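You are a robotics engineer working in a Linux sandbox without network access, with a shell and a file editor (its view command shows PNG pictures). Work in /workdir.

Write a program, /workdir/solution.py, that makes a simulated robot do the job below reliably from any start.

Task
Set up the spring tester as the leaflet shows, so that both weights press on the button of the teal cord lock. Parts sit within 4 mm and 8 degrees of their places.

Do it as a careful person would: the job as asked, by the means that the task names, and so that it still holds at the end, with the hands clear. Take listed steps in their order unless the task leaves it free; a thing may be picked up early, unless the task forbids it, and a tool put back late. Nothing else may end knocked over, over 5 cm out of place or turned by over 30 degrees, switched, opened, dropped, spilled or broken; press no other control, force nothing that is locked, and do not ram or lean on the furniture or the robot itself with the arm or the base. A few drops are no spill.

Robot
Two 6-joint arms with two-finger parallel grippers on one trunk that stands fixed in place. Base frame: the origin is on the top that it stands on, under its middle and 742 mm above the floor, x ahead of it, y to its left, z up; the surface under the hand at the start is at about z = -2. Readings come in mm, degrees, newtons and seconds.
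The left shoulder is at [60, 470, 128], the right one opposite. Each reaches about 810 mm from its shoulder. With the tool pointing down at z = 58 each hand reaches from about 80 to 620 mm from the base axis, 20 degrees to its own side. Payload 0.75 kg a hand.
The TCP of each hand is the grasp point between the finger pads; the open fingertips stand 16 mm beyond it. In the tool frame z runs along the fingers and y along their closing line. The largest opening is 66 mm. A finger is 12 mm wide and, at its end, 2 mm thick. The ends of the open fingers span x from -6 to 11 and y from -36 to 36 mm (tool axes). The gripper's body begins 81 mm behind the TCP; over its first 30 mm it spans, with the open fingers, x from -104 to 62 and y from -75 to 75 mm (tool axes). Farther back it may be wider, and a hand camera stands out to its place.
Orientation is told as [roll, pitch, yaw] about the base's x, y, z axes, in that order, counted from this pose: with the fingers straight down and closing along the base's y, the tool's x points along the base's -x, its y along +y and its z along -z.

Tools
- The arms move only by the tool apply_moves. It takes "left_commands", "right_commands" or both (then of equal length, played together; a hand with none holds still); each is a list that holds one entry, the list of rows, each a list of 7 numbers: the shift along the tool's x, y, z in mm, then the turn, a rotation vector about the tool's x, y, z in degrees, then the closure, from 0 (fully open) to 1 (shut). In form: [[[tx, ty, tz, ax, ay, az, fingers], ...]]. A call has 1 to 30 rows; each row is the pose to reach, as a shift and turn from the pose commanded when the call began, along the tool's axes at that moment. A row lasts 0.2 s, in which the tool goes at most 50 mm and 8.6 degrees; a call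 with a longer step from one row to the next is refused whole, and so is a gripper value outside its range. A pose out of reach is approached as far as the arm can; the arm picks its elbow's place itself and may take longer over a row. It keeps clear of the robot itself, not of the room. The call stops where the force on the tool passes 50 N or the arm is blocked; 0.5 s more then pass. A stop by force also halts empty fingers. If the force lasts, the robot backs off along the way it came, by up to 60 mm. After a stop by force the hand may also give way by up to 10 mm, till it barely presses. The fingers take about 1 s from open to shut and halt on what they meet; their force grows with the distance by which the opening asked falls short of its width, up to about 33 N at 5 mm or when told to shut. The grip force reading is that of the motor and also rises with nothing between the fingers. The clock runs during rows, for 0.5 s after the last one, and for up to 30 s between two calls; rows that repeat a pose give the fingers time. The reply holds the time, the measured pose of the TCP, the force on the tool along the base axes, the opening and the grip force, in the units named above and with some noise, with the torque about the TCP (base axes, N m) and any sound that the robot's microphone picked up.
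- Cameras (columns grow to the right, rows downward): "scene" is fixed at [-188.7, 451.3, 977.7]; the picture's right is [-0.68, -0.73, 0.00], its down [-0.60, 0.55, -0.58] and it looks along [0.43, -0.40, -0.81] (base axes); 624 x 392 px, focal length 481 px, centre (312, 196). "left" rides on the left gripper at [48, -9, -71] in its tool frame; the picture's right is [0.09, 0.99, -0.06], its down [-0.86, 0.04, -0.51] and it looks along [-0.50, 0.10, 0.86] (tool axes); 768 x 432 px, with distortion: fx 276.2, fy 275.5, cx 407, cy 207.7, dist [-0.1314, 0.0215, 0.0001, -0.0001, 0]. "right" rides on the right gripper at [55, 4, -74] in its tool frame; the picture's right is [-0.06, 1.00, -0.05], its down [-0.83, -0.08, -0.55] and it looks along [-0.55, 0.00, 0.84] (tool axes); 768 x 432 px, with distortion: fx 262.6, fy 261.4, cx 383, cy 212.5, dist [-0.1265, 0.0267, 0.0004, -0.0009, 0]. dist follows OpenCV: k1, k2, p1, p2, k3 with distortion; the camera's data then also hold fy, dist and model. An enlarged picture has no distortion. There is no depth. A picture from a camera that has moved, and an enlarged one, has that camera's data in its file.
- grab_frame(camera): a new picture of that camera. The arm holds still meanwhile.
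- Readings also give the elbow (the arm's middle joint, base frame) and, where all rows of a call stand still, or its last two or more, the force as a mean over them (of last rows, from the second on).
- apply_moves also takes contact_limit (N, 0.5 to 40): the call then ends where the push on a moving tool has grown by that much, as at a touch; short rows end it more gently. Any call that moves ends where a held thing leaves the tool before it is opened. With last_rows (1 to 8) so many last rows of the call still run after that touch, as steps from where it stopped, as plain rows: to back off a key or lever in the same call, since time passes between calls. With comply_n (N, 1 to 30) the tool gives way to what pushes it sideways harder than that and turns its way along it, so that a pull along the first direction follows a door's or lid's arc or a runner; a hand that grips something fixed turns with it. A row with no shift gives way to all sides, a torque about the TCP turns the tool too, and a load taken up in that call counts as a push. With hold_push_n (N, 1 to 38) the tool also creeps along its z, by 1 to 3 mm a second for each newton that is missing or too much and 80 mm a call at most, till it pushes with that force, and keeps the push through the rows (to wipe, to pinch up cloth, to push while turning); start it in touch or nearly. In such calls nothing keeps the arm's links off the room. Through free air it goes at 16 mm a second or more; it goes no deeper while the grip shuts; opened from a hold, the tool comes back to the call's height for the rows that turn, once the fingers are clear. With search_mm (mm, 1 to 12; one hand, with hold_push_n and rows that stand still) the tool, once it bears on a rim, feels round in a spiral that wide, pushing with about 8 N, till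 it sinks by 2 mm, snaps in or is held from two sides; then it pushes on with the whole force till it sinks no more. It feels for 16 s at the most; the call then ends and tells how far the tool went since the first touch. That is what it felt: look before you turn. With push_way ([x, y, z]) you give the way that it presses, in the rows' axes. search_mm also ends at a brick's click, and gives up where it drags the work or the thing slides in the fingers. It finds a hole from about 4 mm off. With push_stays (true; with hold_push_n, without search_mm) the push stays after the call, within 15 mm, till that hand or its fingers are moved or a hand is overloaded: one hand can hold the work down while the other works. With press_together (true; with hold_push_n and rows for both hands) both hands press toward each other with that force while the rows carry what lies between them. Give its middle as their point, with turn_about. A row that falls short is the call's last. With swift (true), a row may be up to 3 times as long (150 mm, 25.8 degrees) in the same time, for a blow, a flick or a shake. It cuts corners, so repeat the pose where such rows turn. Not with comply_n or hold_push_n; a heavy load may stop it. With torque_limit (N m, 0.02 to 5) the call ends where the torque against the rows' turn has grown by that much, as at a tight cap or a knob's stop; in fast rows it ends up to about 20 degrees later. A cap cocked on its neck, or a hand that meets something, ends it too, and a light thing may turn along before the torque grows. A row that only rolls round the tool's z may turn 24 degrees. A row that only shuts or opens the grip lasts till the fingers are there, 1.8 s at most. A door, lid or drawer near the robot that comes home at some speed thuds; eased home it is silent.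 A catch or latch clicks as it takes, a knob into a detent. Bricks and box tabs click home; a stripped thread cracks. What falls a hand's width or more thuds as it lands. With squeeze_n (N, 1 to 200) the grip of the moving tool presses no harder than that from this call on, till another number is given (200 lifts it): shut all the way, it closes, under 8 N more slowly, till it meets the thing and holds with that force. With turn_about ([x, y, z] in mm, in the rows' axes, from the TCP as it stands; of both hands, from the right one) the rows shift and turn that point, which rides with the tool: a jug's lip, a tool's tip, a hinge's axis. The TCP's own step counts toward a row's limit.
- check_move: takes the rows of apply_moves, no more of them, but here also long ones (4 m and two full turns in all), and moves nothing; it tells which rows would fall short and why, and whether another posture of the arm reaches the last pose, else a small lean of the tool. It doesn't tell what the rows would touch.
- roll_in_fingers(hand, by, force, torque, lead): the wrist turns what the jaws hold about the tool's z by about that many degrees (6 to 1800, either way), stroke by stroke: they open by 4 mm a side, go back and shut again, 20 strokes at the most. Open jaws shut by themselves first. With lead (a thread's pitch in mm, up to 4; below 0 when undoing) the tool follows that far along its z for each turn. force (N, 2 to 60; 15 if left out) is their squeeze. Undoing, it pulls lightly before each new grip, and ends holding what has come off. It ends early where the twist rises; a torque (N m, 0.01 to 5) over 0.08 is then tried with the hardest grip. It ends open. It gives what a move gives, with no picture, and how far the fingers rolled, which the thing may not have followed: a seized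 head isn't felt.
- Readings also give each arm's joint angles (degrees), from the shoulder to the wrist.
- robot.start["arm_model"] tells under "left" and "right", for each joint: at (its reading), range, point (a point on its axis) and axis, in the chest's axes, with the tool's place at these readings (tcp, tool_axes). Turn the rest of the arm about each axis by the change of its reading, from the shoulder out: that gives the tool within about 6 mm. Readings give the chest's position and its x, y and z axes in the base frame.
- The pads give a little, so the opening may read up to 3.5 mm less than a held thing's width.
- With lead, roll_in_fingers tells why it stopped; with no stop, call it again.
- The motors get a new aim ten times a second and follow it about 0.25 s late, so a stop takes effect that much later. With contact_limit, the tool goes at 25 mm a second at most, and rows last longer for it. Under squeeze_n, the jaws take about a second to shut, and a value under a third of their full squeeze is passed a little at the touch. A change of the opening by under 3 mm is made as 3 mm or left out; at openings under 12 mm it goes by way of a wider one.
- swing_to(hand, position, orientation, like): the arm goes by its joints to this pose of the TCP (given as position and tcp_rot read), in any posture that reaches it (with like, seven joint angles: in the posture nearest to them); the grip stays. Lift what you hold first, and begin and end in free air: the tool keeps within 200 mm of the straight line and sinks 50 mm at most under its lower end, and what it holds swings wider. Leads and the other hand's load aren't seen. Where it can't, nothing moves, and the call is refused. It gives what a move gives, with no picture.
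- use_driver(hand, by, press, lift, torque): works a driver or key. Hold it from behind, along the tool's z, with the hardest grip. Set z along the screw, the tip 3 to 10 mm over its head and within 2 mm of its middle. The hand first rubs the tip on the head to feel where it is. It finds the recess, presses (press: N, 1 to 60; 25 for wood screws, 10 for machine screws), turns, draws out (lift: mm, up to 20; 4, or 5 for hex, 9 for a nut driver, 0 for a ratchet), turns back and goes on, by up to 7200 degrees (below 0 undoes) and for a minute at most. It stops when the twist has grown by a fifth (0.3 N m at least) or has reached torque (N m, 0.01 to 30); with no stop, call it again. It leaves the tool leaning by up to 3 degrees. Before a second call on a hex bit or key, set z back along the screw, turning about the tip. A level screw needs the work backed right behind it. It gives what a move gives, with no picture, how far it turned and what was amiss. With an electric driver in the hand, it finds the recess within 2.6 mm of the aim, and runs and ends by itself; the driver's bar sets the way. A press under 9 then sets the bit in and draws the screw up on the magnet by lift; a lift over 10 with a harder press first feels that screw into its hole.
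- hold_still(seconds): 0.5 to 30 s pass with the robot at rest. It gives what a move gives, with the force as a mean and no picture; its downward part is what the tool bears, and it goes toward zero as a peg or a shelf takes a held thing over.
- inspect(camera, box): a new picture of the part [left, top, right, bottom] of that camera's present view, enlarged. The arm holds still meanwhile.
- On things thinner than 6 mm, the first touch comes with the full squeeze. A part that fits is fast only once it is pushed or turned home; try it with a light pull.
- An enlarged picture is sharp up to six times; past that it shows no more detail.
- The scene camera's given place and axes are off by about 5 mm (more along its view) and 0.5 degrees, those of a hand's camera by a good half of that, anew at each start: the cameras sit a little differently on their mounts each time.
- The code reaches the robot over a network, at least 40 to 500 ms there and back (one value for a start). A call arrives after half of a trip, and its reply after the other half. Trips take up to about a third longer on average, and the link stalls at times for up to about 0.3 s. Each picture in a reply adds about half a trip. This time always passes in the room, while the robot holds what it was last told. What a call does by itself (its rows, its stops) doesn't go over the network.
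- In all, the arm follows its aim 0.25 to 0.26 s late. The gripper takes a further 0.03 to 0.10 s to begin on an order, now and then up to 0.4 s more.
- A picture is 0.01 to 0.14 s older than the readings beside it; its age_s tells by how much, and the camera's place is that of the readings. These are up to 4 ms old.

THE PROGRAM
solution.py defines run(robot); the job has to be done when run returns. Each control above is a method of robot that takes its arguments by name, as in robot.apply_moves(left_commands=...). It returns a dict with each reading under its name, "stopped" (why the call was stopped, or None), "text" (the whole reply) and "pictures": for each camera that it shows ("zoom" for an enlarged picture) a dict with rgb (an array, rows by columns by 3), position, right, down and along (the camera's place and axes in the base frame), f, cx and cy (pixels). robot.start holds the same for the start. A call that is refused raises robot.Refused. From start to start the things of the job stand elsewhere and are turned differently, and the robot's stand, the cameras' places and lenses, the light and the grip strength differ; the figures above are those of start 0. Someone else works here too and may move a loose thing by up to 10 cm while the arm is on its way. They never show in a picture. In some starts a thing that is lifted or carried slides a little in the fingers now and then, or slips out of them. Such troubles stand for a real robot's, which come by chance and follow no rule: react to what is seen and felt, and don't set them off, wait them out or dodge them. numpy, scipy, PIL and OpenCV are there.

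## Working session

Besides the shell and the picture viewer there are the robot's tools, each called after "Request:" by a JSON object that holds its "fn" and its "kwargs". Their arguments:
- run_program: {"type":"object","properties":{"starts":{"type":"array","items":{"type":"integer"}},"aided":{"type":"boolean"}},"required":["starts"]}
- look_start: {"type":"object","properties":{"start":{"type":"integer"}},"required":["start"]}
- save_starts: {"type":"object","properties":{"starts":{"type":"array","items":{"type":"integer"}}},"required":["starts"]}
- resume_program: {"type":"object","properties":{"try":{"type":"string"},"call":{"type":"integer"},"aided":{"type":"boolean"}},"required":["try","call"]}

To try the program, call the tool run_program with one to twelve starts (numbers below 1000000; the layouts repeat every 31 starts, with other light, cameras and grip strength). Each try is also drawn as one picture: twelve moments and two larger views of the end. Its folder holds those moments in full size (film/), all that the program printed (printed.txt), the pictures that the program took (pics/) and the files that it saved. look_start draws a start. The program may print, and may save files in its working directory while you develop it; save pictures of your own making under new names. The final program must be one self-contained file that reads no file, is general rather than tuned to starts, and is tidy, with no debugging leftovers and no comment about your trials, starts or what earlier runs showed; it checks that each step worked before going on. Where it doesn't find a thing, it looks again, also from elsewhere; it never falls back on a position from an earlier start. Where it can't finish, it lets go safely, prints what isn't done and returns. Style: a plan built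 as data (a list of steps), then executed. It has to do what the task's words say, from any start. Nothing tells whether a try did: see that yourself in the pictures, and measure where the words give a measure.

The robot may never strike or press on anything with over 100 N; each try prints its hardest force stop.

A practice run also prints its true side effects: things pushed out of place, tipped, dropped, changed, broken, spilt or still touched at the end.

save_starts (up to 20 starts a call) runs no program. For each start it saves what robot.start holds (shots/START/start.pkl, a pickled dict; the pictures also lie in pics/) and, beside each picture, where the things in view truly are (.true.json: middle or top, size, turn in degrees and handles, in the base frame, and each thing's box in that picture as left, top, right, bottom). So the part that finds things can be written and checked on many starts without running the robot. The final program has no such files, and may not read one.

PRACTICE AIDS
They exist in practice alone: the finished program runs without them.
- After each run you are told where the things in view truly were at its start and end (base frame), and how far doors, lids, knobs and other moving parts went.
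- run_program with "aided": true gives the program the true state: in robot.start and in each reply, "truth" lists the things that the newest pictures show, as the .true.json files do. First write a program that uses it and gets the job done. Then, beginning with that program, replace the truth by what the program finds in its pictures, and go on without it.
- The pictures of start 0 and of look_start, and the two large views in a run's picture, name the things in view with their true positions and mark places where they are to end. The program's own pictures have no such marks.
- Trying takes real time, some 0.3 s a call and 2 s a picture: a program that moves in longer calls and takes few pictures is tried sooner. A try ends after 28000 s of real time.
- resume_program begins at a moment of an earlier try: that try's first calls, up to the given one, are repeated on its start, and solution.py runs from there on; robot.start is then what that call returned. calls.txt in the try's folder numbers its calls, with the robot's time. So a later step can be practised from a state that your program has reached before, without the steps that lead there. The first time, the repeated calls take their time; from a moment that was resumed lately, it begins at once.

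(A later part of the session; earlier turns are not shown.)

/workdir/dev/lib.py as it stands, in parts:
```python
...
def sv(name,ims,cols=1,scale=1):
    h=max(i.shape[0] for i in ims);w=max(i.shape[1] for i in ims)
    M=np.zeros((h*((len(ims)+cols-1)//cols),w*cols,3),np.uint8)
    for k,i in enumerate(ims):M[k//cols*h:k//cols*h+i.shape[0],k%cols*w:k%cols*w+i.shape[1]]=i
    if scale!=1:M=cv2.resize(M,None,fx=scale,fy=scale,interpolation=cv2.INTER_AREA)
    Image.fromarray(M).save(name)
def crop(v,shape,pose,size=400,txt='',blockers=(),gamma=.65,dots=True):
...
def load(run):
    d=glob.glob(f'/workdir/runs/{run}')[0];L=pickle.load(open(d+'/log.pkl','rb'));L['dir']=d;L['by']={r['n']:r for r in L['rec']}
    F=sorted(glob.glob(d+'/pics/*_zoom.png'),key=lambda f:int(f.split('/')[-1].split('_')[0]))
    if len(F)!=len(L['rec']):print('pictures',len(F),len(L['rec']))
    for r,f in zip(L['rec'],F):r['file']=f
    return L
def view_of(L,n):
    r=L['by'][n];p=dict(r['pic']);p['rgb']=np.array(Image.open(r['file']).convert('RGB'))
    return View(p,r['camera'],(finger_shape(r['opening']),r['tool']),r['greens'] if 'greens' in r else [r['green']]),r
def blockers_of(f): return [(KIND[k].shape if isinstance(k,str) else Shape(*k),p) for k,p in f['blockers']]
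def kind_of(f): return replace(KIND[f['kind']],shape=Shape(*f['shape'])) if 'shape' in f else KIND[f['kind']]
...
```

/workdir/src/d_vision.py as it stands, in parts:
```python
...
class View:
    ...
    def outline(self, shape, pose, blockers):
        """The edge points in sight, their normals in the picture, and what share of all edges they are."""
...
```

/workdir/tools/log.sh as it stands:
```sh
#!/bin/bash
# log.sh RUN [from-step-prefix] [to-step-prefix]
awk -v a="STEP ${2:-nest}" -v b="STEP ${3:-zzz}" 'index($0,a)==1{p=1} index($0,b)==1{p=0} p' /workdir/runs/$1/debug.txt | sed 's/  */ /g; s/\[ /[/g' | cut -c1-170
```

Request:
{"fn": "run_program", "kwargs": {"starts": [32,74,75,76,77,78,79,80,81,93,94,95], "aided": true}}

```text
start 32: the program ran to its end; ended at 2611 s after 1223 calls; force stops 0; side effects: none; picture: runs/027_start32/film.png
truly, at the start (base frame, mm): tester base middle [232.0, 82.0, 4.0], turned -88.0 degrees; brass nest middle [156.0, 240.0, 3.0], turned -152.0 degrees; cord lock middle [289.0, 91.0, 1.0], turned -42.0 degrees; tester post middle [275.0, 329.0, 37.0], turned -178.0 degrees; tester post middle [324.0, 320.0, 37.0], turned 37.0 degrees; guide bridge middle [362.0, 151.0, 2.0], turned -108.0 degrees; push rod middle [429.0, 281.0, 41.0], turned 118.0 degrees; ring weight middle [357.0, -87.0, 4.0], turned 7.0 degrees; ring weight middle [446.0, 79.0, 4.0], turned -110.0 degrees; teal lock button middle [280.0, 98.0, 1.0], slid to -0.0 (shut 0.0, open 4.0); tester rack middle [291.0, 283.0, 6.0], turned -101.0 degrees; leaflet middle [607.0, 73.0, 128.0], turned -94.0 degrees; large lock barrel middle [189.0, -300.0, 21.0], turned -94.0 degrees; large lock barrel middle [171.0, -334.0, 21.0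], turned -154.0 degrees; barrel rack middle [171.0, -334.0, 4.0], turned -119.0 degrees; large lock barrel middle [153.0, -367.0, 21.0], turned -109.0 degrees
truly, at the end (base frame, mm): tester base middle [232.0, 82.0, 4.0], turned -88.0 degrees; brass nest middle [232.0, 82.0, 15.0], turned -99.0 degrees; cord lock middle [232.0, 82.0, 23.0], turned 47.0 degrees; tester post middle [233.0, 40.0, 33.0], turned 73.0 degrees; tester post middle [230.0, 124.0, 33.0], turned 27.0 degrees; guide bridge middle [231.0, 82.0, 60.0], turned -88.0 degrees; push rod middle [231.0, 82.0, 82.0], turned -9.0 degrees; ring weight middle [230.0, 83.0, 104.0], turned 16.0 degrees; ring weight middle [230.0, 82.0, 86.0], turned -143.0 degrees; leaflet middle [518.0, -529.0, 128.0], turned -96.0 degrees; tester rack middle [293.0, 282.0, 6.0], turned -103.0 degrees; large lock barrel middle [171.0, -334.0, 21.0], turned -154.0 degrees; large lock barrel middle [153.0, -367.0, 21.0], turned -109.0 degrees; large lock barrel middle [189.0, -300.0, 21.0], turned -94.0 degrees; barrel rack middle [171.0, -334.0, 4.0], turned -119.0 degrees; button rack middle [211.0, -696.0, 4.0], turned -97.0 degrees
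truly, parts that move: teal lock button slides from 0 (shut) to 4 (open) mm: -0 at the start, -0 to 1.3 on the way, 1.3 at the end
nest into the base's pocket: injected drop
cord lock into the nest, button up: injected drop
first post into the base: injected drop
second post into the base: injected drop
bridge onto the posts: injected drop
push rod through the bridge: injected drop
first weight onto the rod: injected drop
second weight onto the rod: injected drop
The spring tester is set up.

start 74: the program ran to its end; ended at 4315 s after 1647 calls; force stops 0; side effects: none; picture: runs/027_start74/film.png
truly, at the start (base frame, mm): tester base middle [258.0, 35.0, 1.0], turned 80.0 degrees; brass nest middle [66.0, -221.0, 0.0], turned 26.0 degrees; cord lock middle [262.0, -120.0, -3.0], turned 176.0 degrees; tester post middle [290.0, 274.0, 34.0], turned 64.0 degrees; tester post middle [338.0, 259.0, 34.0], turned 105.0 degrees; guide bridge middle [298.0, -134.0, -1.0], turned 55.0 degrees; push rod middle [61.0, 207.0, 37.0], turned 70.0 degrees; ring weight middle [81.0, 130.0, 1.0], turned -50.0 degrees; ring weight middle [358.0, 34.0, 1.0], turned -14.0 degrees; teal lock button middle [273.0, -121.0, -3.0], slid to -0.0 (shut 0.0, open 4.0); tester rack middle [302.0, 226.0, 3.0], turned -107.0 degrees; leaflet middle [539.0, 18.0, 124.0], turned -83.0 degrees; large lock barrel middle [297.0, -348.0, 17.0], turned -49.0 degrees; large lock barrel middle [307.0, -385.0, 17.0], turned -109.0 degrees; barrel rack middle [307.0, -385.0, 1.0], turned -74.0 degrees; large lock barrel middle [317.0, -421.0, 17.0], turned -64.0 degrees
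truly, at the end (base frame, mm): tester base middle [258.0, 35.0, 1.0], turned 80.0 degrees; brass nest middle [257.0, 35.0, 12.0], turned 24.0 degrees; cord lock middle [257.0, 35.0, 19.0], turned -70.0 degrees; tester post middle [265.0, 77.0, 30.0], turned -36.0 degrees; tester post middle [251.0, -6.0, 30.0], turned 15.0 degrees; guide bridge middle [258.0, 35.0, 57.0], turned 80.0 degrees; push rod middle [258.0, 36.0, 78.0], turned -108.0 degrees; ring weight middle [258.0, 37.0, 83.0], turned 41.0 degrees; ring weight middle [258.0, 37.0, 101.0], turned -35.0 degrees; large lock barrel middle [317.0, -421.0, 17.0], turned -64.0 degrees; large lock barrel middle [307.0, -385.0, 17.0], turned -109.0 degrees; large lock barrel middle [297.0, -348.0, 17.0], turned -49.0 degrees; barrel rack middle [307.0, -385.0, 1.0], turned -74.0 degrees; leaflet middle [563.0, -546.0, 124.0], turned -122.0 degrees; tester rack middle [302.0, 226.0, 3.0], turned -107.0 degrees
truly, parts that move: teal lock button slides from 0 (shut) to 4 (open) mm: -0 at the start, -0 to 1.3 on the way, 1.3 at the end
nest into the base's pocket: injected drop
cord lock into the nest, button up: injected drop
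first post into the base: injected drop
first post into the base: injected drop
bridge onto the posts: injected drop
push rod through the bridge: injected drop
push rod through the bridge: the base is not where it is seen from afar
first weight onto the rod: injected drop
first weight onto the rod: injected drop
second weight onto the rod: the right arm stopped: stopped in row 19 (right hand): the held thing left the tool; the commanded pose is now the measured one
second weight onto the rod: the left arm stopped: stopped in row 9 (left hand): the held thing left the tool; the commanded pose is now the measured one
The spring tester is set up.

start 75: the program ran to its end; ended at 5217 s after 2062 calls; force stops 0; side effects: none; picture: runs/027_start75/film.png
truly, at the start (base frame, mm): tester base middle [288.0, 24.0, 5.0], turned -160.0 degrees; brass nest middle [99.0, -74.0, 4.0], turned -86.0 degrees; tester post middle [234.0, 191.0, 38.0], turned 89.0 degrees; tester post middle [280.0, 208.0, 38.0], turned 178.0 degrees; guide bridge middle [233.0, -125.0, 3.0], turned -162.0 degrees; push rod middle [221.0, 296.0, 41.0], turned -148.0 degrees; ring weight middle [77.0, -259.0, 5.0], turned 179.0 degrees; ring weight middle [335.0, -215.0, 5.0], turned 92.0 degrees; leaflet middle [502.0, 91.0, 128.0], turned -78.0 degrees; tester rack middle [272.0, 160.0, 7.0], turned -70.0 degrees; large lock barrel middle [246.0, -404.0, 21.0], turned -20.0 degrees; large lock barrel middle [272.0, -431.0, 21.0], turned -80.0 degrees; barrel rack middle [272.0, -431.0, 5.0], turned -45.0 degrees; large lock barrel middle [299.0, -457.0, 21.0], turned -35.0 degrees
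truly, at the end (base frame, mm): tester base middle [288.0, 24.0, 5.0], turned -160.0 degrees; brass nest middle [287.0, 24.0, 16.0], turned 52.0 degrees; cord lock middle [287.0, 24.0, 23.0], turned 126.0 degrees; tester post middle [327.0, 39.0, 34.0], turned 73.0 degrees; tester post middle [248.0, 10.0, 34.0], turned -74.0 degrees; guide bridge middle [287.0, 24.0, 61.0], turned 20.0 degrees; push rod middle [287.0, 23.0, 82.0], turned -51.0 degrees; ring weight middle [286.0, 22.0, 105.0], turned 70.0 degrees; ring weight middle [287.0, 24.0, 87.0], turned -163.0 degrees; large lock barrel middle [299.0, -457.0, 21.0], turned -35.0 degrees; large lock barrel middle [272.0, -431.0, 21.0], turned -80.0 degrees; large lock barrel middle [246.0, -404.0, 21.0], turned -20.0 degrees; barrel rack middle [272.0, -431.0, 5.0], turned -45.0 degrees; leaflet middle [531.0, -606.0, 128.0], turned -109.0 degrees; tester rack middle [271.0, 161.0, 7.0], turned -69.0 degrees
truly, parts that move: teal lock button slides from 0 (shut) to 4 (open) mm: -0 at the start, -0 to 1.2 on the way, 1.2 at the end
nest into the base's pocket: injected drop
cord lock into the nest, button up: injected drop
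first post into the base: injected drop
first post into the base: injected drop
second post into the base: no hand can get at the post
second post into the base: the post is nowhere to be seen
second post into the base: the post is nowhere to be seen
second post into the base: the post is nowhere to be seen
bridge onto the posts: injected drop
push rod through the bridge: injected drop
push rod through the bridge: the left arm stopped: stopped in row 7 (left hand): the held thing left the tool; the commanded pose is now the measured one
first weight onto the rod: injected drop
first weight onto the rod: injected drop
The spring tester is set up.

start 76: the program ran to its end; ended at 1841 s after 926 calls; force stops 0; side effects: tester post was dropped, not set down; tester weight was dropped, not set down; tester bridge was dropped, not set down; picture: runs/027_start76/film.png
truly, at the start (base frame, mm): tester base middle [142.0, 212.0, -1.0], turned 163.0 degrees; brass nest middle [58.0, 273.0, -2.0], turned 68.0 degrees; cord lock middle [154.0, 67.0, -5.0], turned 168.0 degrees; tester post middle [288.0, 412.0, 32.0], turned 129.0 degrees; tester post middle [337.0, 408.0, 32.0], turned 7.0 degrees; guide bridge middle [223.0, -118.0, -3.0], turned 154.0 degrees; push rod middle [281.0, 131.0, 36.0], turned 142.0 degrees; ring weight middle [312.0, 258.0, -1.0], turned 161.0 degrees; ring weight middle [281.0, 4.0, -1.0], turned 163.0 degrees; leaflet middle [375.0, -515.0, 123.0], turned -73.0 degrees; tester rack middle [309.0, 368.0, 1.0], turned -94.0 degrees; leaflet middle [538.0, 110.0, 123.0], turned -95.0 degrees
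truly, at the end (base frame, mm): tester base middle [142.0, 212.0, -1.0], turned 163.0 degrees; brass nest middle [142.0, 212.0, 10.0], turned 120.0 degrees; cord lock middle [142.0, 212.0, 18.0], turned -48.0 degrees; tester post middle [183.0, 200.0, 28.0], turned 86.0 degrees; tester post middle [102.0, 224.0, 28.0], turned 27.0 degrees; guide bridge middle [143.0, 212.0, 55.0], turned -17.0 degrees; push rod middle [143.0, 213.0, 76.0], turned 14.0 degrees; ring weight middle [143.0, 213.0, 81.0], turned -143.0 degrees; ring weight middle [144.0, 214.0, 99.0], turned 149.0 degrees; leaflet middle [375.0, -515.0, 123.0], turned -73.0 degrees; tester rack middle [309.0, 367.0, 1.0], turned -94.0 degrees; teal lock button middle [142.0, 212.0, 28.0], slid to 1.3 (shut 0.0, open 4.0)
truly, parts that move: teal lock button slides from 0 (shut) to 4 (open) mm: -0 at the start, -0 to 1.3 on the way, 1.3 at the end
nest into the base's pocket: injected drop
cord lock into the nest, button up: injected drop
first post into the base: injected drop
second post into the base: injected drop
bridge onto the posts: injected drop
push rod through the bridge: injected drop
first weight onto the rod: injected drop
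second weight onto the rod: injected drop
The spring tester is set up.

start 77: the program ran to its end; ended at 1960 s after 883 calls; force stops 0; side effects: tester post was dropped, not set down; tester weight was dropped, not set down; picture: runs/027_start77/film.png
truly, at the start (base frame, mm): tester base middle [248.0, -41.0, 4.0], turned -13.0 degrees; brass nest middle [404.0, -42.0, 3.0], turned -7.0 degrees; cord lock middle [195.0, 252.0, 0.0], turned -51.0 degrees; tester post middle [301.0, 150.0, 37.0], turned -56.0 degrees; tester post middle [350.0, 138.0, 37.0], turned 105.0 degrees; guide bridge middle [191.0, -181.0, 2.0], turned -20.0 degrees; push rod middle [406.0, 66.0, 40.0], turned -11.0 degrees; ring weight middle [319.0, -227.0, 4.0], turned -95.0 degrees; ring weight middle [360.0, -154.0, 4.0], turned -53.0 degrees; tester rack middle [315.0, 103.0, 6.0], turned -104.0 degrees; leaflet middle [609.0, 54.0, 127.0], turned -91.0 degrees; large lock barrel middle [243.0, -395.0, 20.0], turned -94.0 degrees; large lock barrel middle [224.0, -428.0, 20.0], turned -154.0 degrees; barrel rack middle [224.0, -428.0, 4.0], turned -119.0 degrees; large lock barrel middle [206.0, -461.0, 20.0], turned -109.0 degrees
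truly, at the end (base frame, mm): tester base middle [248.0, -41.0, 4.0], turned -13.0 degrees; brass nest middle [248.0, -41.0, 15.0], turned -26.0 degrees; cord lock middle [248.0, -41.0, 22.0], turned -12.0 degrees; tester post middle [208.0, -31.0, 33.0], turned -59.0 degrees; tester post middle [289.0, -50.0, 33.0], turned 172.0 degrees; guide bridge middle [248.0, -41.0, 60.0], turned 167.0 degrees; push rod middle [247.0, -40.0, 81.0], turned -121.0 degrees; ring weight middle [247.0, -39.0, 85.0], turned -90.0 degrees; ring weight middle [246.0, -39.0, 104.0], turned -141.0 degrees; large lock barrel middle [243.0, -395.0, 20.0], turned -94.0 degrees; large lock barrel middle [224.0, -428.0, 20.0], turned -154.0 degrees; large lock barrel middle [206.0, -461.0, 20.0], turned -109.0 degrees; barrel rack middle [224.0, -428.0, 4.0], turned -119.0 degrees; leaflet middle [525.0, -680.0, 127.0], turned -93.0 degrees
truly, parts that move: teal lock button slides from 0 (shut) to 4 (open) mm: -0 at the start, -0 to 1.3 on the way, 1.3 at the end
nest into the base's pocket: injected drop
cord lock into the nest, button up: injected drop
first post into the base: injected drop
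second post into the base: injected drop
bridge onto the posts: injected drop
push rod through the bridge: injected drop
first weight onto the rod: injected drop
second weight onto the rod: the right arm stopped: stopped in row 5 (right hand): the held thing left the tool; the commanded pose is now the measured one
second weight onto the rod: injected drop
The spring tester is set up.

start 78: the program ran to its end; ended at 3576 s after 1442 calls; force stops 0; side effects: none; picture: runs/027_start78/film.png
truly, at the start (base frame, mm): tester base middle [183.0, 64.0, 2.0], turned -108.0 degrees; brass nest middle [288.0, 95.0, 1.0], turned 124.0 degrees; cord lock middle [215.0, -42.0, -1.0], turned -118.0 degrees; tester post middle [45.0, 274.0, 35.0], turned 90.0 degrees; tester post middle [91.0, 295.0, 35.0], turned -20.0 degrees; guide bridge middle [288.0, -121.0, 0.0], turned -66.0 degrees; push rod middle [297.0, 331.0, 39.0], turned 161.0 degrees; ring weight middle [320.0, 59.0, 2.0], turned -152.0 degrees; ring weight middle [174.0, -286.0, 2.0], turned -59.0 degrees; teal lock button middle [220.0, -32.0, -1.0], slid to -0.0 (shut 0.0, open 4.0); leaflet middle [496.0, 13.0, 126.0], turned -83.0 degrees; tester rack middle [86.0, 246.0, 4.0], turned -65.0 degrees; large lock barrel middle [286.0, -406.0, 19.0], turned -35.0 degrees
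truly, at the end (base frame, mm): tester base middle [182.0, 64.0, 2.0], turned -109.0 degrees; brass nest middle [182.0, 65.0, 13.0], turned -98.0 degrees; cord lock middle [183.0, 65.0, 21.0], turned 55.0 degrees; tester post middle [196.0, 104.0, 31.0], turned -180.0 degrees; tester post middle [168.0, 25.0, 31.0], turned -95.0 degrees; guide bridge middle [182.0, 64.0, 58.0], turned -109.0 degrees; push rod middle [182.0, 64.0, 80.0], turned 66.0 degrees; ring weight middle [182.0, 64.0, 102.0], turned 33.0 degrees; ring weight middle [181.0, 65.0, 84.0], turned -169.0 degrees; large lock barrel middle [305.0, -439.0, 19.0], turned -95.0 degrees; large lock barrel middle [286.0, -406.0, 19.0], turned -35.0 degrees; large lock barrel middle [325.0, -472.0, 19.0], turned -50.0 degrees; barrel rack middle [305.0, -439.0, 2.0], turned -60.0 degrees; leaflet middle [552.0, -504.0, 126.0], turned -88.0 degrees; tester rack middle [86.0, 246.0, 4.0], turned -65.0 degrees
truly, parts that move: teal lock button slides from 0 (shut) to 4 (open) mm: -0 at the start, -0 to 1.2 on the way, 1.2 at the end
nest into the base's pocket: injected drop
cord lock into the nest, button up: injected drop
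cord lock into the nest, button up: the cord lock can't be made out in the fingers
first post into the base: injected drop
first post into the base: injected drop
bridge onto the posts: injected drop
push rod through the bridge: injected drop
first weight onto the rod: injected drop
second weight onto the rod: injected drop
The spring tester is set up.

start 79: the program ran to its end; ended at 2731 s after 1108 calls; force stops 0; side effects: none; picture: runs/027_start79/film.png
truly, at the start (base frame, mm): tester base middle [198.0, -39.0, 3.0], turned 130.0 degrees; brass nest middle [303.0, 31.0, 2.0], turned -12.0 degrees; cord lock middle [415.0, 22.0, -1.0], turned -109.0 degrees; tester post middle [251.0, 181.0, 36.0], turned -6.0 degrees; tester post middle [300.0, 170.0, 36.0], turned -61.0 degrees; guide bridge middle [236.0, -430.0, 1.0], turned 10.0 degrees; push rod middle [229.0, 251.0, 40.0], turned -96.0 degrees; ring weight middle [298.0, -265.0, 3.0], turned -107.0 degrees; ring weight middle [251.0, -196.0, 3.0], turned 63.0 degrees; teal lock button middle [419.0, 32.0, -1.0], slid to -0.0 (shut 0.0, open 4.0); tester rack middle [267.0, 134.0, 5.0], turned -102.0 degrees; leaflet middle [558.0, -166.0, 127.0], turned -97.0 degrees
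truly, at the end (base frame, mm): tester base middle [198.0, -39.0, 3.0], turned 130.0 degrees; brass nest middle [198.0, -39.0, 14.0], turned 164.0 degrees; cord lock middle [198.0, -39.0, 22.0], turned -120.0 degrees; tester post middle [225.0, -70.0, 32.0], turned 7.0 degrees; tester post middle [171.0, -6.0, 32.0], turned 7.0 degrees; guide bridge middle [199.0, -39.0, 59.0], turned 130.0 degrees; push rod middle [199.0, -39.0, 80.0], turned 74.0 degrees; ring weight middle [200.0, -39.0, 103.0], turned -125.0 degrees; ring weight middle [200.0, -39.0, 85.0], turned 125.0 degrees; large lock barrel middle [191.0, -520.0, 20.0], turned -108.0 degrees; large lock barrel middle [165.0, -548.0, 20.0], turned -168.0 degrees; barrel rack middle [165.0, -548.0, 3.0], turned -133.0 degrees; large lock barrel middle [139.0, -576.0, 20.0], turned -123.0 degrees; leaflet middle [394.0, -727.0, 127.0], turned -79.0 degrees; leaflet middle [558.0, -166.0, 127.0], turned -97.0 degrees; tester rack middle [267.0, 136.0, 5.0], turned -100.0 degrees
truly, parts that move: teal lock button slides from 0 (shut) to 4 (open) mm: -0 at the start, -0 to 1.2 on the way, 1.2 at the end
nest into the base's pocket: injected drop
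cord lock into the nest, button up: injected drop
first post into the base: injected drop
first post into the base: injected drop
bridge onto the posts: injected drop
push rod through the bridge: injected drop
first weight onto the rod: injected drop
second weight onto the rod: injected drop
The spring tester is set up.

start 80: the program ran to its end; ended at 5890 s after 2018 calls; force stops 0; side effects: tester post was dropped, not set down; tester weight was dropped, not set down; picture: runs/027_start80/film.png
truly, at the start (base frame, mm): tester base middle [293.0, 40.0, 8.0], turned 49.0 degrees; brass nest middle [166.0, 59.0, 7.0], turned -74.0 degrees; cord lock middle [250.0, 188.0, 4.0], turned 30.0 degrees; tester post middle [331.0, 298.0, 41.0], turned -170.0 degrees; tester post middle [380.0, 307.0, 41.0], turned 126.0 degrees; guide bridge middle [378.0, -165.0, 6.0], turned 42.0 degrees; push rod middle [346.0, 402.0, 44.0], turned -46.0 degrees; ring weight middle [238.0, -151.0, 8.0], turned -28.0 degrees; ring weight middle [173.0, -226.0, 8.0], turned 101.0 degrees; tester rack middle [363.0, 261.0, 10.0], turned -80.0 degrees; teal lock button middle [240.0, 183.0, 4.0], slid to -0.0 (shut 0.0, open 4.0); large lock barrel middle [233.0, -301.0, 24.0], turned -95.0 degrees; leaflet middle [579.0, 119.0, 131.0], turned -102.0 degrees; large lock barrel middle [214.0, -334.0, 24.0], turned -155.0 degrees; barrel rack middle [214.0, -334.0, 8.0], turned -120.0 degrees; large lock barrel middle [195.0, -367.0, 24.0], turned -110.0 degrees
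truly, at the end (base frame, mm): tester base middle [293.0, 40.0, 8.0], turned 49.0 degrees; brass nest middle [293.0, 40.0, 19.0], turned -96.0 degrees; cord lock middle [293.0, 40.0, 27.0], turned -131.0 degrees; tester post middle [266.0, 8.0, 37.0], turned 173.0 degrees; tester post middle [320.0, 72.0, 37.0], turned 16.0 degrees; guide bridge middle [293.0, 40.0, 64.0], turned 50.0 degrees; push rod middle [293.0, 42.0, 87.0], turned -119.0 degrees; ring weight middle [495.0, 10.0, 8.0], turned 94.0 degrees; ring weight middle [293.0, 43.0, 91.0], turned -18.0 degrees; large lock barrel middle [214.0, -334.0, 24.0], turned -155.0 degrees; large lock barrel middle [195.0, -367.0, 24.0], turned -110.0 degrees; large lock barrel middle [233.0, -301.0, 24.0], turned -95.0 degrees; leaflet middle [479.0, -592.0, 131.0], turned -81.0 degrees; barrel rack middle [214.0, -334.0, 8.0], turned -120.0 degrees; tester rack middle [364.0, 261.0, 10.0], turned -81.0 degrees
truly, parts that move: teal lock button slides from 0 (shut) to 4 (open) mm: -0 at the start, -0 to -0 on the way, -0 at the end
nest into the base's pocket: injected drop
cord lock into the nest, button up: injected drop
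first post into the base: injected drop
second post into the base: injected drop
bridge onto the posts: the right arm stopped: stopped in row 5 (right hand): the held thing left the tool; the commanded pose is now the measured one
push rod through the bridge: injected drop
first weight onto the rod: injected drop
second weight onto the rod: no hand can get at the weight
second weight onto the rod: no hand can get at the weight
second weight onto the rod: no hand can get at the weight
second weight onto the rod: the weight is not where it is seen from afar
second weight onto the rod: the right arm fell short of its goal
second weight onto the rod: the right arm fell short of its goal
second weight onto the rod: the right arm fell short of its goal
take both hands away: the right arm fell short of its goal
take both hands away: the right arm fell short of its goal
Not done: second weight onto the rod; check the tester from the side; take both hands away

start 81: the program ran to its end; ended at 2538 s after 1139 calls; force stops 0; side effects: none; picture: runs/027_start81/film.png
truly, at the start (base frame, mm): tester base middle [281.0, -10.0, 0.0], turned -117.0 degrees; brass nest middle [263.0, -108.0, -1.0], turned 171.0 degrees; cord lock middle [377.0, 76.0, -3.0], turned 130.0 degrees; tester post middle [245.0, 252.0, 33.0], turned 78.0 degrees; tester post middle [284.0, 283.0, 33.0], turned 103.0 degrees; guide bridge middle [388.0, -147.0, -2.0], turned 159.0 degrees; push rod middle [165.0, -16.0, 37.0], turned -37.0 degrees; ring weight middle [310.0, -263.0, 0.0], turned 17.0 degrees; ring weight middle [401.0, -35.0, 0.0], turned -98.0 degrees; teal lock button middle [385.0, 67.0, -3.0], slid to -0.0 (shut 0.0, open 4.0); tester rack middle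 [291.0, 235.0, 2.0], turned -51.0 degrees; leaflet middle [586.0, -62.0, 124.0], turned -82.0 degrees; large lock barrel middle [335.0, -444.0, 17.0], turned -90.0 degrees
truly, at the end (base frame, mm): tester base middle [281.0, -10.0, 0.0], turned -117.0 degrees; brass nest middle [280.0, -10.0, 11.0], turned -175.0 degrees; cord lock middle [281.0, -10.0, 19.0], turned -12.0 degrees; tester post middle [300.0, 27.0, 29.0], turned -47.0 degrees; tester post middle [262.0, -47.0, 29.0], turned -61.0 degrees; guide bridge middle [281.0, -10.0, 56.0], turned -117.0 degrees; push rod middle [281.0, -11.0, 78.0], turned 120.0 degrees; ring weight middle [282.0, -13.0, 101.0], turned -57.0 degrees; ring weight middle [281.0, -12.0, 82.0], turned -88.0 degrees; large lock barrel middle [335.0, -444.0, 17.0], turned -90.0 degrees; large lock barrel middle [319.0, -478.0, 17.0], turned -150.0 degrees; large lock barrel middle [303.0, -513.0, 17.0], turned -105.0 degrees; barrel rack middle [319.0, -478.0, 0.0], turned -115.0 degrees; tester rack middle [290.0, 236.0, 2.0], turned -50.0 degrees; leaflet middle [585.0, -589.0, 124.0], turned -65.0 degrees
truly, parts that move: teal lock button slides from 0 (shut) to 4 (open) mm: -0 at the start, -0 to 1.2 on the way, 1.2 at the end
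nest into the base's pocket: injected drop
cord lock into the nest, button up: injected drop
first post into the base: injected drop
first post into the base: injected drop
second post into the base: the left arm stopped: stopped in row 22 (left hand): the held thing left the tool; the commanded pose is now the measured one
bridge onto the posts: injected drop
push rod through the bridge: injected drop
first weight onto the rod: injected drop
first weight onto the rod: injected drop
The spring tester is set up.

start 93: the program ran to its end; ended at 4714 s after 1805 calls; force stops 0; side effects: none; picture: runs/027_start93/film.png
truly, at the start (base frame, mm): tester base middle [85.0, 132.0, 7.0], turned -62.0 degrees; brass nest middle [316.0, 24.0, 6.0], turned -153.0 degrees; cord lock middle [250.0, 152.0, 3.0], turned -35.0 degrees; tester post middle [308.0, 350.0, 40.0], turned -25.0 degrees; tester post middle [354.0, 368.0, 40.0], turned -52.0 degrees; guide bridge middle [384.0, 136.0, 5.0], turned 19.0 degrees; push rod middle [289.0, 318.0, 44.0], turned -3.0 degrees; ring weight middle [156.0, -151.0, 7.0], turned 64.0 degrees; ring weight middle [216.0, -34.0, 7.0], turned -130.0 degrees; leaflet middle [484.0, -556.0, 131.0], turned -97.0 degrees; tester rack middle [346.0, 320.0, 9.0], turned -68.0 degrees; teal lock button middle [241.0, 159.0, 3.0], slid to -0.0 (shut 0.0, open 4.0)
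truly, at the end (base frame, mm): tester base middle [85.0, 132.0, 7.0], turned -62.0 degrees; brass nest middle [85.0, 132.0, 18.0], turned -171.0 degrees; cord lock middle [86.0, 132.0, 26.0], turned -151.0 degrees; tester post middle [66.0, 169.0, 36.0], turned -109.0 degrees; tester post middle [48.0, 39.0, 5.0], turned -136.0 degrees; guide bridge middle [384.0, 136.0, 5.0], turned 19.0 degrees; push rod middle [288.0, 317.0, 44.0], turned -3.0 degrees; ring weight middle [156.0, -151.0, 7.0], turned 64.0 degrees; ring weight middle [216.0, -34.0, 7.0], turned -130.0 degrees; large lock barrel middle [242.0, -364.0, 24.0], turned -44.0 degrees; leaflet middle [484.0, -556.0, 131.0], turned -97.0 degrees; tester rack middle [346.0, 319.0, 9.0], turned -68.0 degrees; barrel rack middle [220.0, -333.0, 7.0], turned -54.0 degrees
truly, parts that move: teal lock button slides from 0 (shut) to 4 (open) mm: -0 at the start, -0 to -0 on the way, -0 at the end
nest into the base's pocket: injected drop
cord lock into the nest, button up: injected drop
first post into the base: injected drop
second post into the base: injected drop
second post into the base: the post is nowhere to be seen
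second post into the base: the post is nowhere to be seen
second post into the base: the post is nowhere to be seen
second post into the base: the post is nowhere to be seen
second post into the base: the post is nowhere to be seen
second post into the base: the post is nowhere to be seen
Not done: second post into the base; bridge onto the posts; push rod through the bridge; first weight onto the rod; second weight onto the rod; check the tester from the side; take both hands away

start 94: the program ran to its end; ended at 3211 s after 1524 calls; force stops 0; side effects: none; picture: runs/027_start94/film.png
truly, at the start (base frame, mm): tester base middle [232.0, 82.0, 4.0], turned -88.0 degrees; brass nest middle [156.0, 241.0, 3.0], turned -152.0 degrees; cord lock middle [289.0, 91.0, 1.0], turned -42.0 degrees; tester post middle [275.0, 329.0, 37.0], turned -178.0 degrees; tester post middle [324.0, 320.0, 37.0], turned 37.0 degrees; guide bridge middle [362.0, 151.0, 2.0], turned -108.0 degrees; push rod middle [429.0, 281.0, 41.0], turned 118.0 degrees; ring weight middle [357.0, -87.0, 4.0], turned 7.0 degrees; ring weight middle [446.0, 79.0, 4.0], turned -110.0 degrees; leaflet middle [519.0, -529.0, 128.0], turned -96.0 degrees; tester rack middle [291.0, 283.0, 6.0], turned -101.0 degrees; button rack middle [211.0, -696.0, 4.0], turned -97.0 degrees; teal lock button middle [280.0, 98.0, 1.0], slid to -0.0 (shut 0.0, open 4.0)
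truly, at the end (base frame, mm): tester base middle [208.0, 149.0, 4.0], turned -87.0 degrees; brass nest middle [208.0, 150.0, 15.0], turned 77.0 degrees; cord lock middle [209.0, 150.0, 23.0], turned 35.0 degrees; tester post middle [206.0, 192.0, 33.0], turned 121.0 degrees; tester post middle [210.0, 108.0, 33.0], turned -30.0 degrees; guide bridge middle [208.0, 150.0, 60.0], turned 93.0 degrees; push rod middle [207.0, 151.0, 82.0], turned 63.0 degrees; ring weight middle [207.0, 151.0, 104.0], turned -16.0 degrees; ring weight middle [207.0, 151.0, 86.0], turned -120.0 degrees; leaflet middle [519.0, -529.0, 128.0], turned -96.0 degrees; tester rack middle [291.0, 284.0, 6.0], turned -101.0 degrees; barrel rack middle [168.0, -340.0, 4.0], turned -126.0 degrees; teal lock button middle [208.0, 150.0, 33.0], slid to 1.3 (shut 0.0, open 4.0); button rack middle [211.0, -696.0, 4.0], turned -97.0 degrees
truly, parts that move: teal lock button slides from 0 (shut) to 4 (open) mm: -0 at the start, -0 to 1.3 on the way, 1.3 at the end
nest into the base's pocket: injected drop
nest into the base's pocket: the nest can't reach its seat as it is held
cord lock into the nest, button up: injected drop
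first post into the base: injected drop
second post into the base: injected drop
bridge onto the posts: injected drop
push rod through the bridge: injected drop
first weight onto the rod: injected drop
second weight onto the rod: injected drop
The spring tester is set up.

start 95: the program ran to its end; ended at 2792 s after 1041 calls; force stops 0; side effects: none; picture: runs/027_start95/film.png
truly, at the start (base frame, mm): tester base middle [170.0, -63.0, 6.0], turned -48.0 degrees; brass nest middle [381.0, 81.0, 5.0], turned -73.0 degrees; cord lock middle [322.0, -85.0, 2.0], turned 53.0 degrees; tester post middle [231.0, 282.0, 39.0], turned 127.0 degrees; tester post middle [280.0, 272.0, 39.0], turned 54.0 degrees; guide bridge middle [377.0, -110.0, 4.0], turned 77.0 degrees; push rod middle [175.0, 75.0, 42.0], turned 157.0 degrees; ring weight middle [331.0, -36.0, 6.0], turned 6.0 degrees; ring weight middle [212.0, -189.0, 6.0], turned -50.0 degrees; teal lock button middle [315.0, -94.0, 2.0], slid to -0.0 (shut 0.0, open 4.0); tester rack middle [248.0, 236.0, 8.0], turned -101.0 degrees; large lock barrel middle [283.0, -335.0, 22.0], turned -98.0 degrees; leaflet middle [607.0, 55.0, 129.0], turned -91.0 degrees; large lock barrel middle [263.0, -367.0, 22.0], turned -158.0 degrees; barrel rack middle [263.0, -367.0, 6.0], turned -123.0 degrees; large lock barrel middle [242.0, -399.0, 22.0], turned -113.0 degrees
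truly, at the end (base frame, mm): tester base middle [170.0, -63.0, 6.0], turned -48.0 degrees; brass nest middle [170.0, -64.0, 17.0], turned -55.0 degrees; cord lock middle [170.0, -64.0, 25.0], turned 102.0 degrees; tester post middle [141.0, -32.0, 35.0], turned 143.0 degrees; tester post middle [198.0, -94.0, 35.0], turned -32.0 degrees; guide bridge middle [170.0, -63.0, 62.0], turned -47.0 degrees; push rod middle [359.0, 149.0, 16.0], turned -41.0 degrees; ring weight middle [331.0, -36.0, 6.0], turned 6.0 degrees; ring weight middle [212.0, -189.0, 6.0], turned -50.0 degrees; large lock barrel middle [242.0, -399.0, 22.0], turned -113.0 degrees; large lock barrel middle [263.0, -367.0, 22.0], turned -158.0 degrees; large lock barrel middle [283.0, -335.0, 22.0], turned -98.0 degrees; leaflet middle [520.0, -528.0, 129.0], turned -101.0 degrees; barrel rack middle [263.0, -367.0, 6.0], turned -123.0 degrees; tester rack middle [247.0, 238.0, 8.0], turned -101.0 degrees
truly, parts that move: teal lock button slides from 0 (shut) to 4 (open) mm: -0 at the start, -0 to -0 on the way, -0 at the end
nest into the base's pocket: injected drop
nest into the base's pocket: the right arm stopped: stopped in row 20 (right hand): the held thing left the tool; the commanded pose is now the measured one
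cord lock into the nest, button up: the cord lock can't be made out in the fingers
cord lock into the nest, button up: injected drop
first post into the base: injected drop
first post into the base: the fingers do not hold the post
first post into the base: injected drop
bridge onto the posts: injected drop
push rod through the bridge: injected drop
push rod through the bridge: the base is not where it is seen from afar
push rod through the bridge: the base is not where it is seen from afar
push rod through the bridge: the base is not where it is seen from afar
push rod through the bridge: the base is not where it is seen from afar
push rod through the bridge: the base is not where it is seen from afar
push rod through the bridge: the base is not where it is seen from afar
Not done: push rod through the bridge; first weight onto the rod; second weight onto the rod; check the tester from the side; take both hands away
```

```bash
cd /workdir && tools/log.sh 027_start95 "push rod" | grep "plan\|False\|TROUBLE" | cut -c1-140 | uniq -w12 | head -14; tools/log.sh 027_start80 "second weight" | grep -v "examine" | cut -c1-140 | tail -32;  cat > /tmp/a.py <<'E'
exec(open('/workdir/dev/lib.py').read())
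import re
ims=[]
for run in ('027_start95','019_start66','027_start74','019_start64'):
    L=load(run)
    ns=[int(x) for x in re.findall(r'sight (\d+) base False',open(L['dir']+'/debug.txt').read().split('STEP push rod')[1])]
    for n in ns[:1]:
        v,r=view_of(L,n);f=max(r['fits'],key=lambda f:f['score']);k=kind_of(f)
        ims.append(crop(v,k.shape,f['pose'],400,f"{n} {f['score']:.2f} {v.outline(k.shape,f['pose'],blockers_of(f))[2]:.2f}",blockers_of(f)))
sv('/workdir/v/a.png',ims[:8],4,.8)
E
python3 /tmp/a.py
```

```text
 plan push rod left 0.4 lean 8.0 [-75. -68. 94. 4. 56. -12.] None 0.8 s
 TROUBLE 739 injected drop
 plan push rod left 19.6 lean 64.0 [-45. -32. 71. -61. 81. 131.] None 9.3 s
 sight 825 base False 0.18 [0.92 -0.73 -3.91 -0.05 -0.12 -0.09] at [175.4 -61.4 7. ] z[-0.01 0. 1. ] err [5.4 1.6 1. ]
 sight 832 base False 0.16 [2.51 -0. 4.35 0.04 0.03 0.11] at [174.9 -60.7 5.5] z[-0.01 -0.01 1. ] err [4.9 2.3 -0.5]
 sight 840 base False 0.17 [1.65 -0.58 -3.14 -0.05 -0.12 0.13] at [175. -61.1 6. ] z[-0.01 -0.01 1. ] err [5. 1.9 0. ]
 TROUBLE 844 the base is not where it is seen from afar
 sight 847 base False 0.19 [2.04 0.15 0.41 -0.02 -0.06 0.19] at [174.9 -60.6 5.7] z[-0.01 -0.01 1. ] err [4.9 2.4 -0.3]
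 sight 859 base False 0.18 [1.11 0.75 3.92 0.03 0.04 0.44] at [174.9 -60.4 5.6] z[-0.02 -0.01 1. ] err [4.9 2.6 -0.4]
 sight 869 base False 0.18 [0.41 -0.38 -2.98 -0.04 -0.08 0.26] at [175.1 -61.1 6.7] z[-0.02 -0.01 1. ] err [5.1 1.9 0.7]
 TROUBLE 876 the base is not where it is seen from afar
 plan push rod left 17.5 lean 64.0 [-73. -32. 69. 54. 92. -131.] None 10.0 s
 sight 903 base False 0.2 [0.2 -0.52 -2.99 0. -0.04 0.15] at [175.2 -60.8 6.7] z[-0.02 -0.01 1. ] err [5.2 2.2 0.7]
 sight 911 base False 0.17 [1.38 -0.29 -4.05 -0.07 -0.13 -0.04] at [174.9 -61.1 6.3] z[-0.01 -0. 1. ] err [4.9 1.9 0.3]
 plan weight right 54.2 lean -19.0 [90. -96. 144. -23. 60. 1.] None 2.3 s
 go 1908 left [320. 423. 330.] [-10. -94. 73. -1. 112. -8.] off [-0.9 -0.9 9.9]
 go 1910 right [136. -350. 77.] [89. -105. 139. -21. 73. -6.] off [0.8 0.7 2.6]
 sight 1912 weight False 0.08 [1.22 -0.98 0.52 -0.01 -0.01 -0.41] at [142.7 -357.3 25.2] z[-0.01 -0.76 0.65] err [-150.3 -400.3 -65.8]
 TROUBLE 1912 the weight is not where it is seen from afar
 SEEK weight
 go 1915 right [108. -244. 284.] [75. -96. 86. 6. 108. 14.] off [1.7 3.3 1.2]
 go 1923 right [185. -248. 284.] [56. -92. 83. 8. 107. 26.] off [1.3 2.7 1.8]
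 go 1930 right [202. -175. 270.] [68. -80. 73. -5. 103. 124.] off [2.3 1.9 3.5]
 go 1937 right [259. -253. 284.] [42. -86. 76. 10. 106. 42.] off [0.5 2.8 3.9]
 go 1945 right [109. -53. 284.] [78. -63. 46. 13. 107. 79.] off [3.1 3.6 5.7]
 go 1953 right [311. -153. 270.] [55. -74. 64. -6. 93. 52.] off [1.9 1. 5.3]
 go 1961 right [386. -253. 270.] [36. -78. 70. -3. 89. 33.] off [-0.2 0.8 4.2]
 go 1968 right [320. -423. 330.] [10. -94. 75. 3. 108. 8.] off [-1.2 3.3 1.5]
 go 1969 left [396. 256. 286.] [-27. -65. 49. -10. 113. -59.] off [1.1 -0.4 8.2]
 go 1976 left [356. 340. 268.] [-19. -91. 83. -7. 91. 42.] off [0. 1.6 7.9]
 go 1983 left [265. 194. 268.] [-47. -80. 72. -11. 102. 103.] off [0.2 -0.5 7.3]
 go 1991 left [394. 195. 269.] [-51. -69. 62. 28. 94. 103.] off [-0.2 -0.2 6.5]
 go 1999 left [176. 143. 286.] [-75. -82. 71. 8. 100. 109.] off [0.3 0.2 7.7]
 plan weight right 39.5 lean -26.0 [93. -89. 142. -25. 62. -1.] None 2.0 s
 go 2008 left [320. 423. 330.] [-9. -94. 73. -1. 112. -8.] off [-0.5 -0.4 8.9]
 TROUBLE 2011 the right arm fell short of its goal
 plan weight right 40.5 lean -26.0 [93. -89. 142. -25. 62. -1.] None 2.0 s
 TROUBLE 2013 the right arm fell short of its goal
 plan weight right 41.8 lean -26.0 [93. -89. 142. -25. 62. -1.] None 2.0 s
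 TROUBLE 2015 the right arm fell short of its goal
STEP lay the part down call 2015 t 5879.7 cpu 3077
STEP take both hands away call 2015 t 5879.7 cpu 3077
 go 2016 left [320. 423. 330.] [-9. -94. 73. -1. 111. -8.] off [0.3 -0.2 9.1]
 TROUBLE 2017 the right arm fell short of its goal
 TROUBLE 2018 the right arm fell short of its goal
END call 2018 t 5890.0 cpu 3077
```

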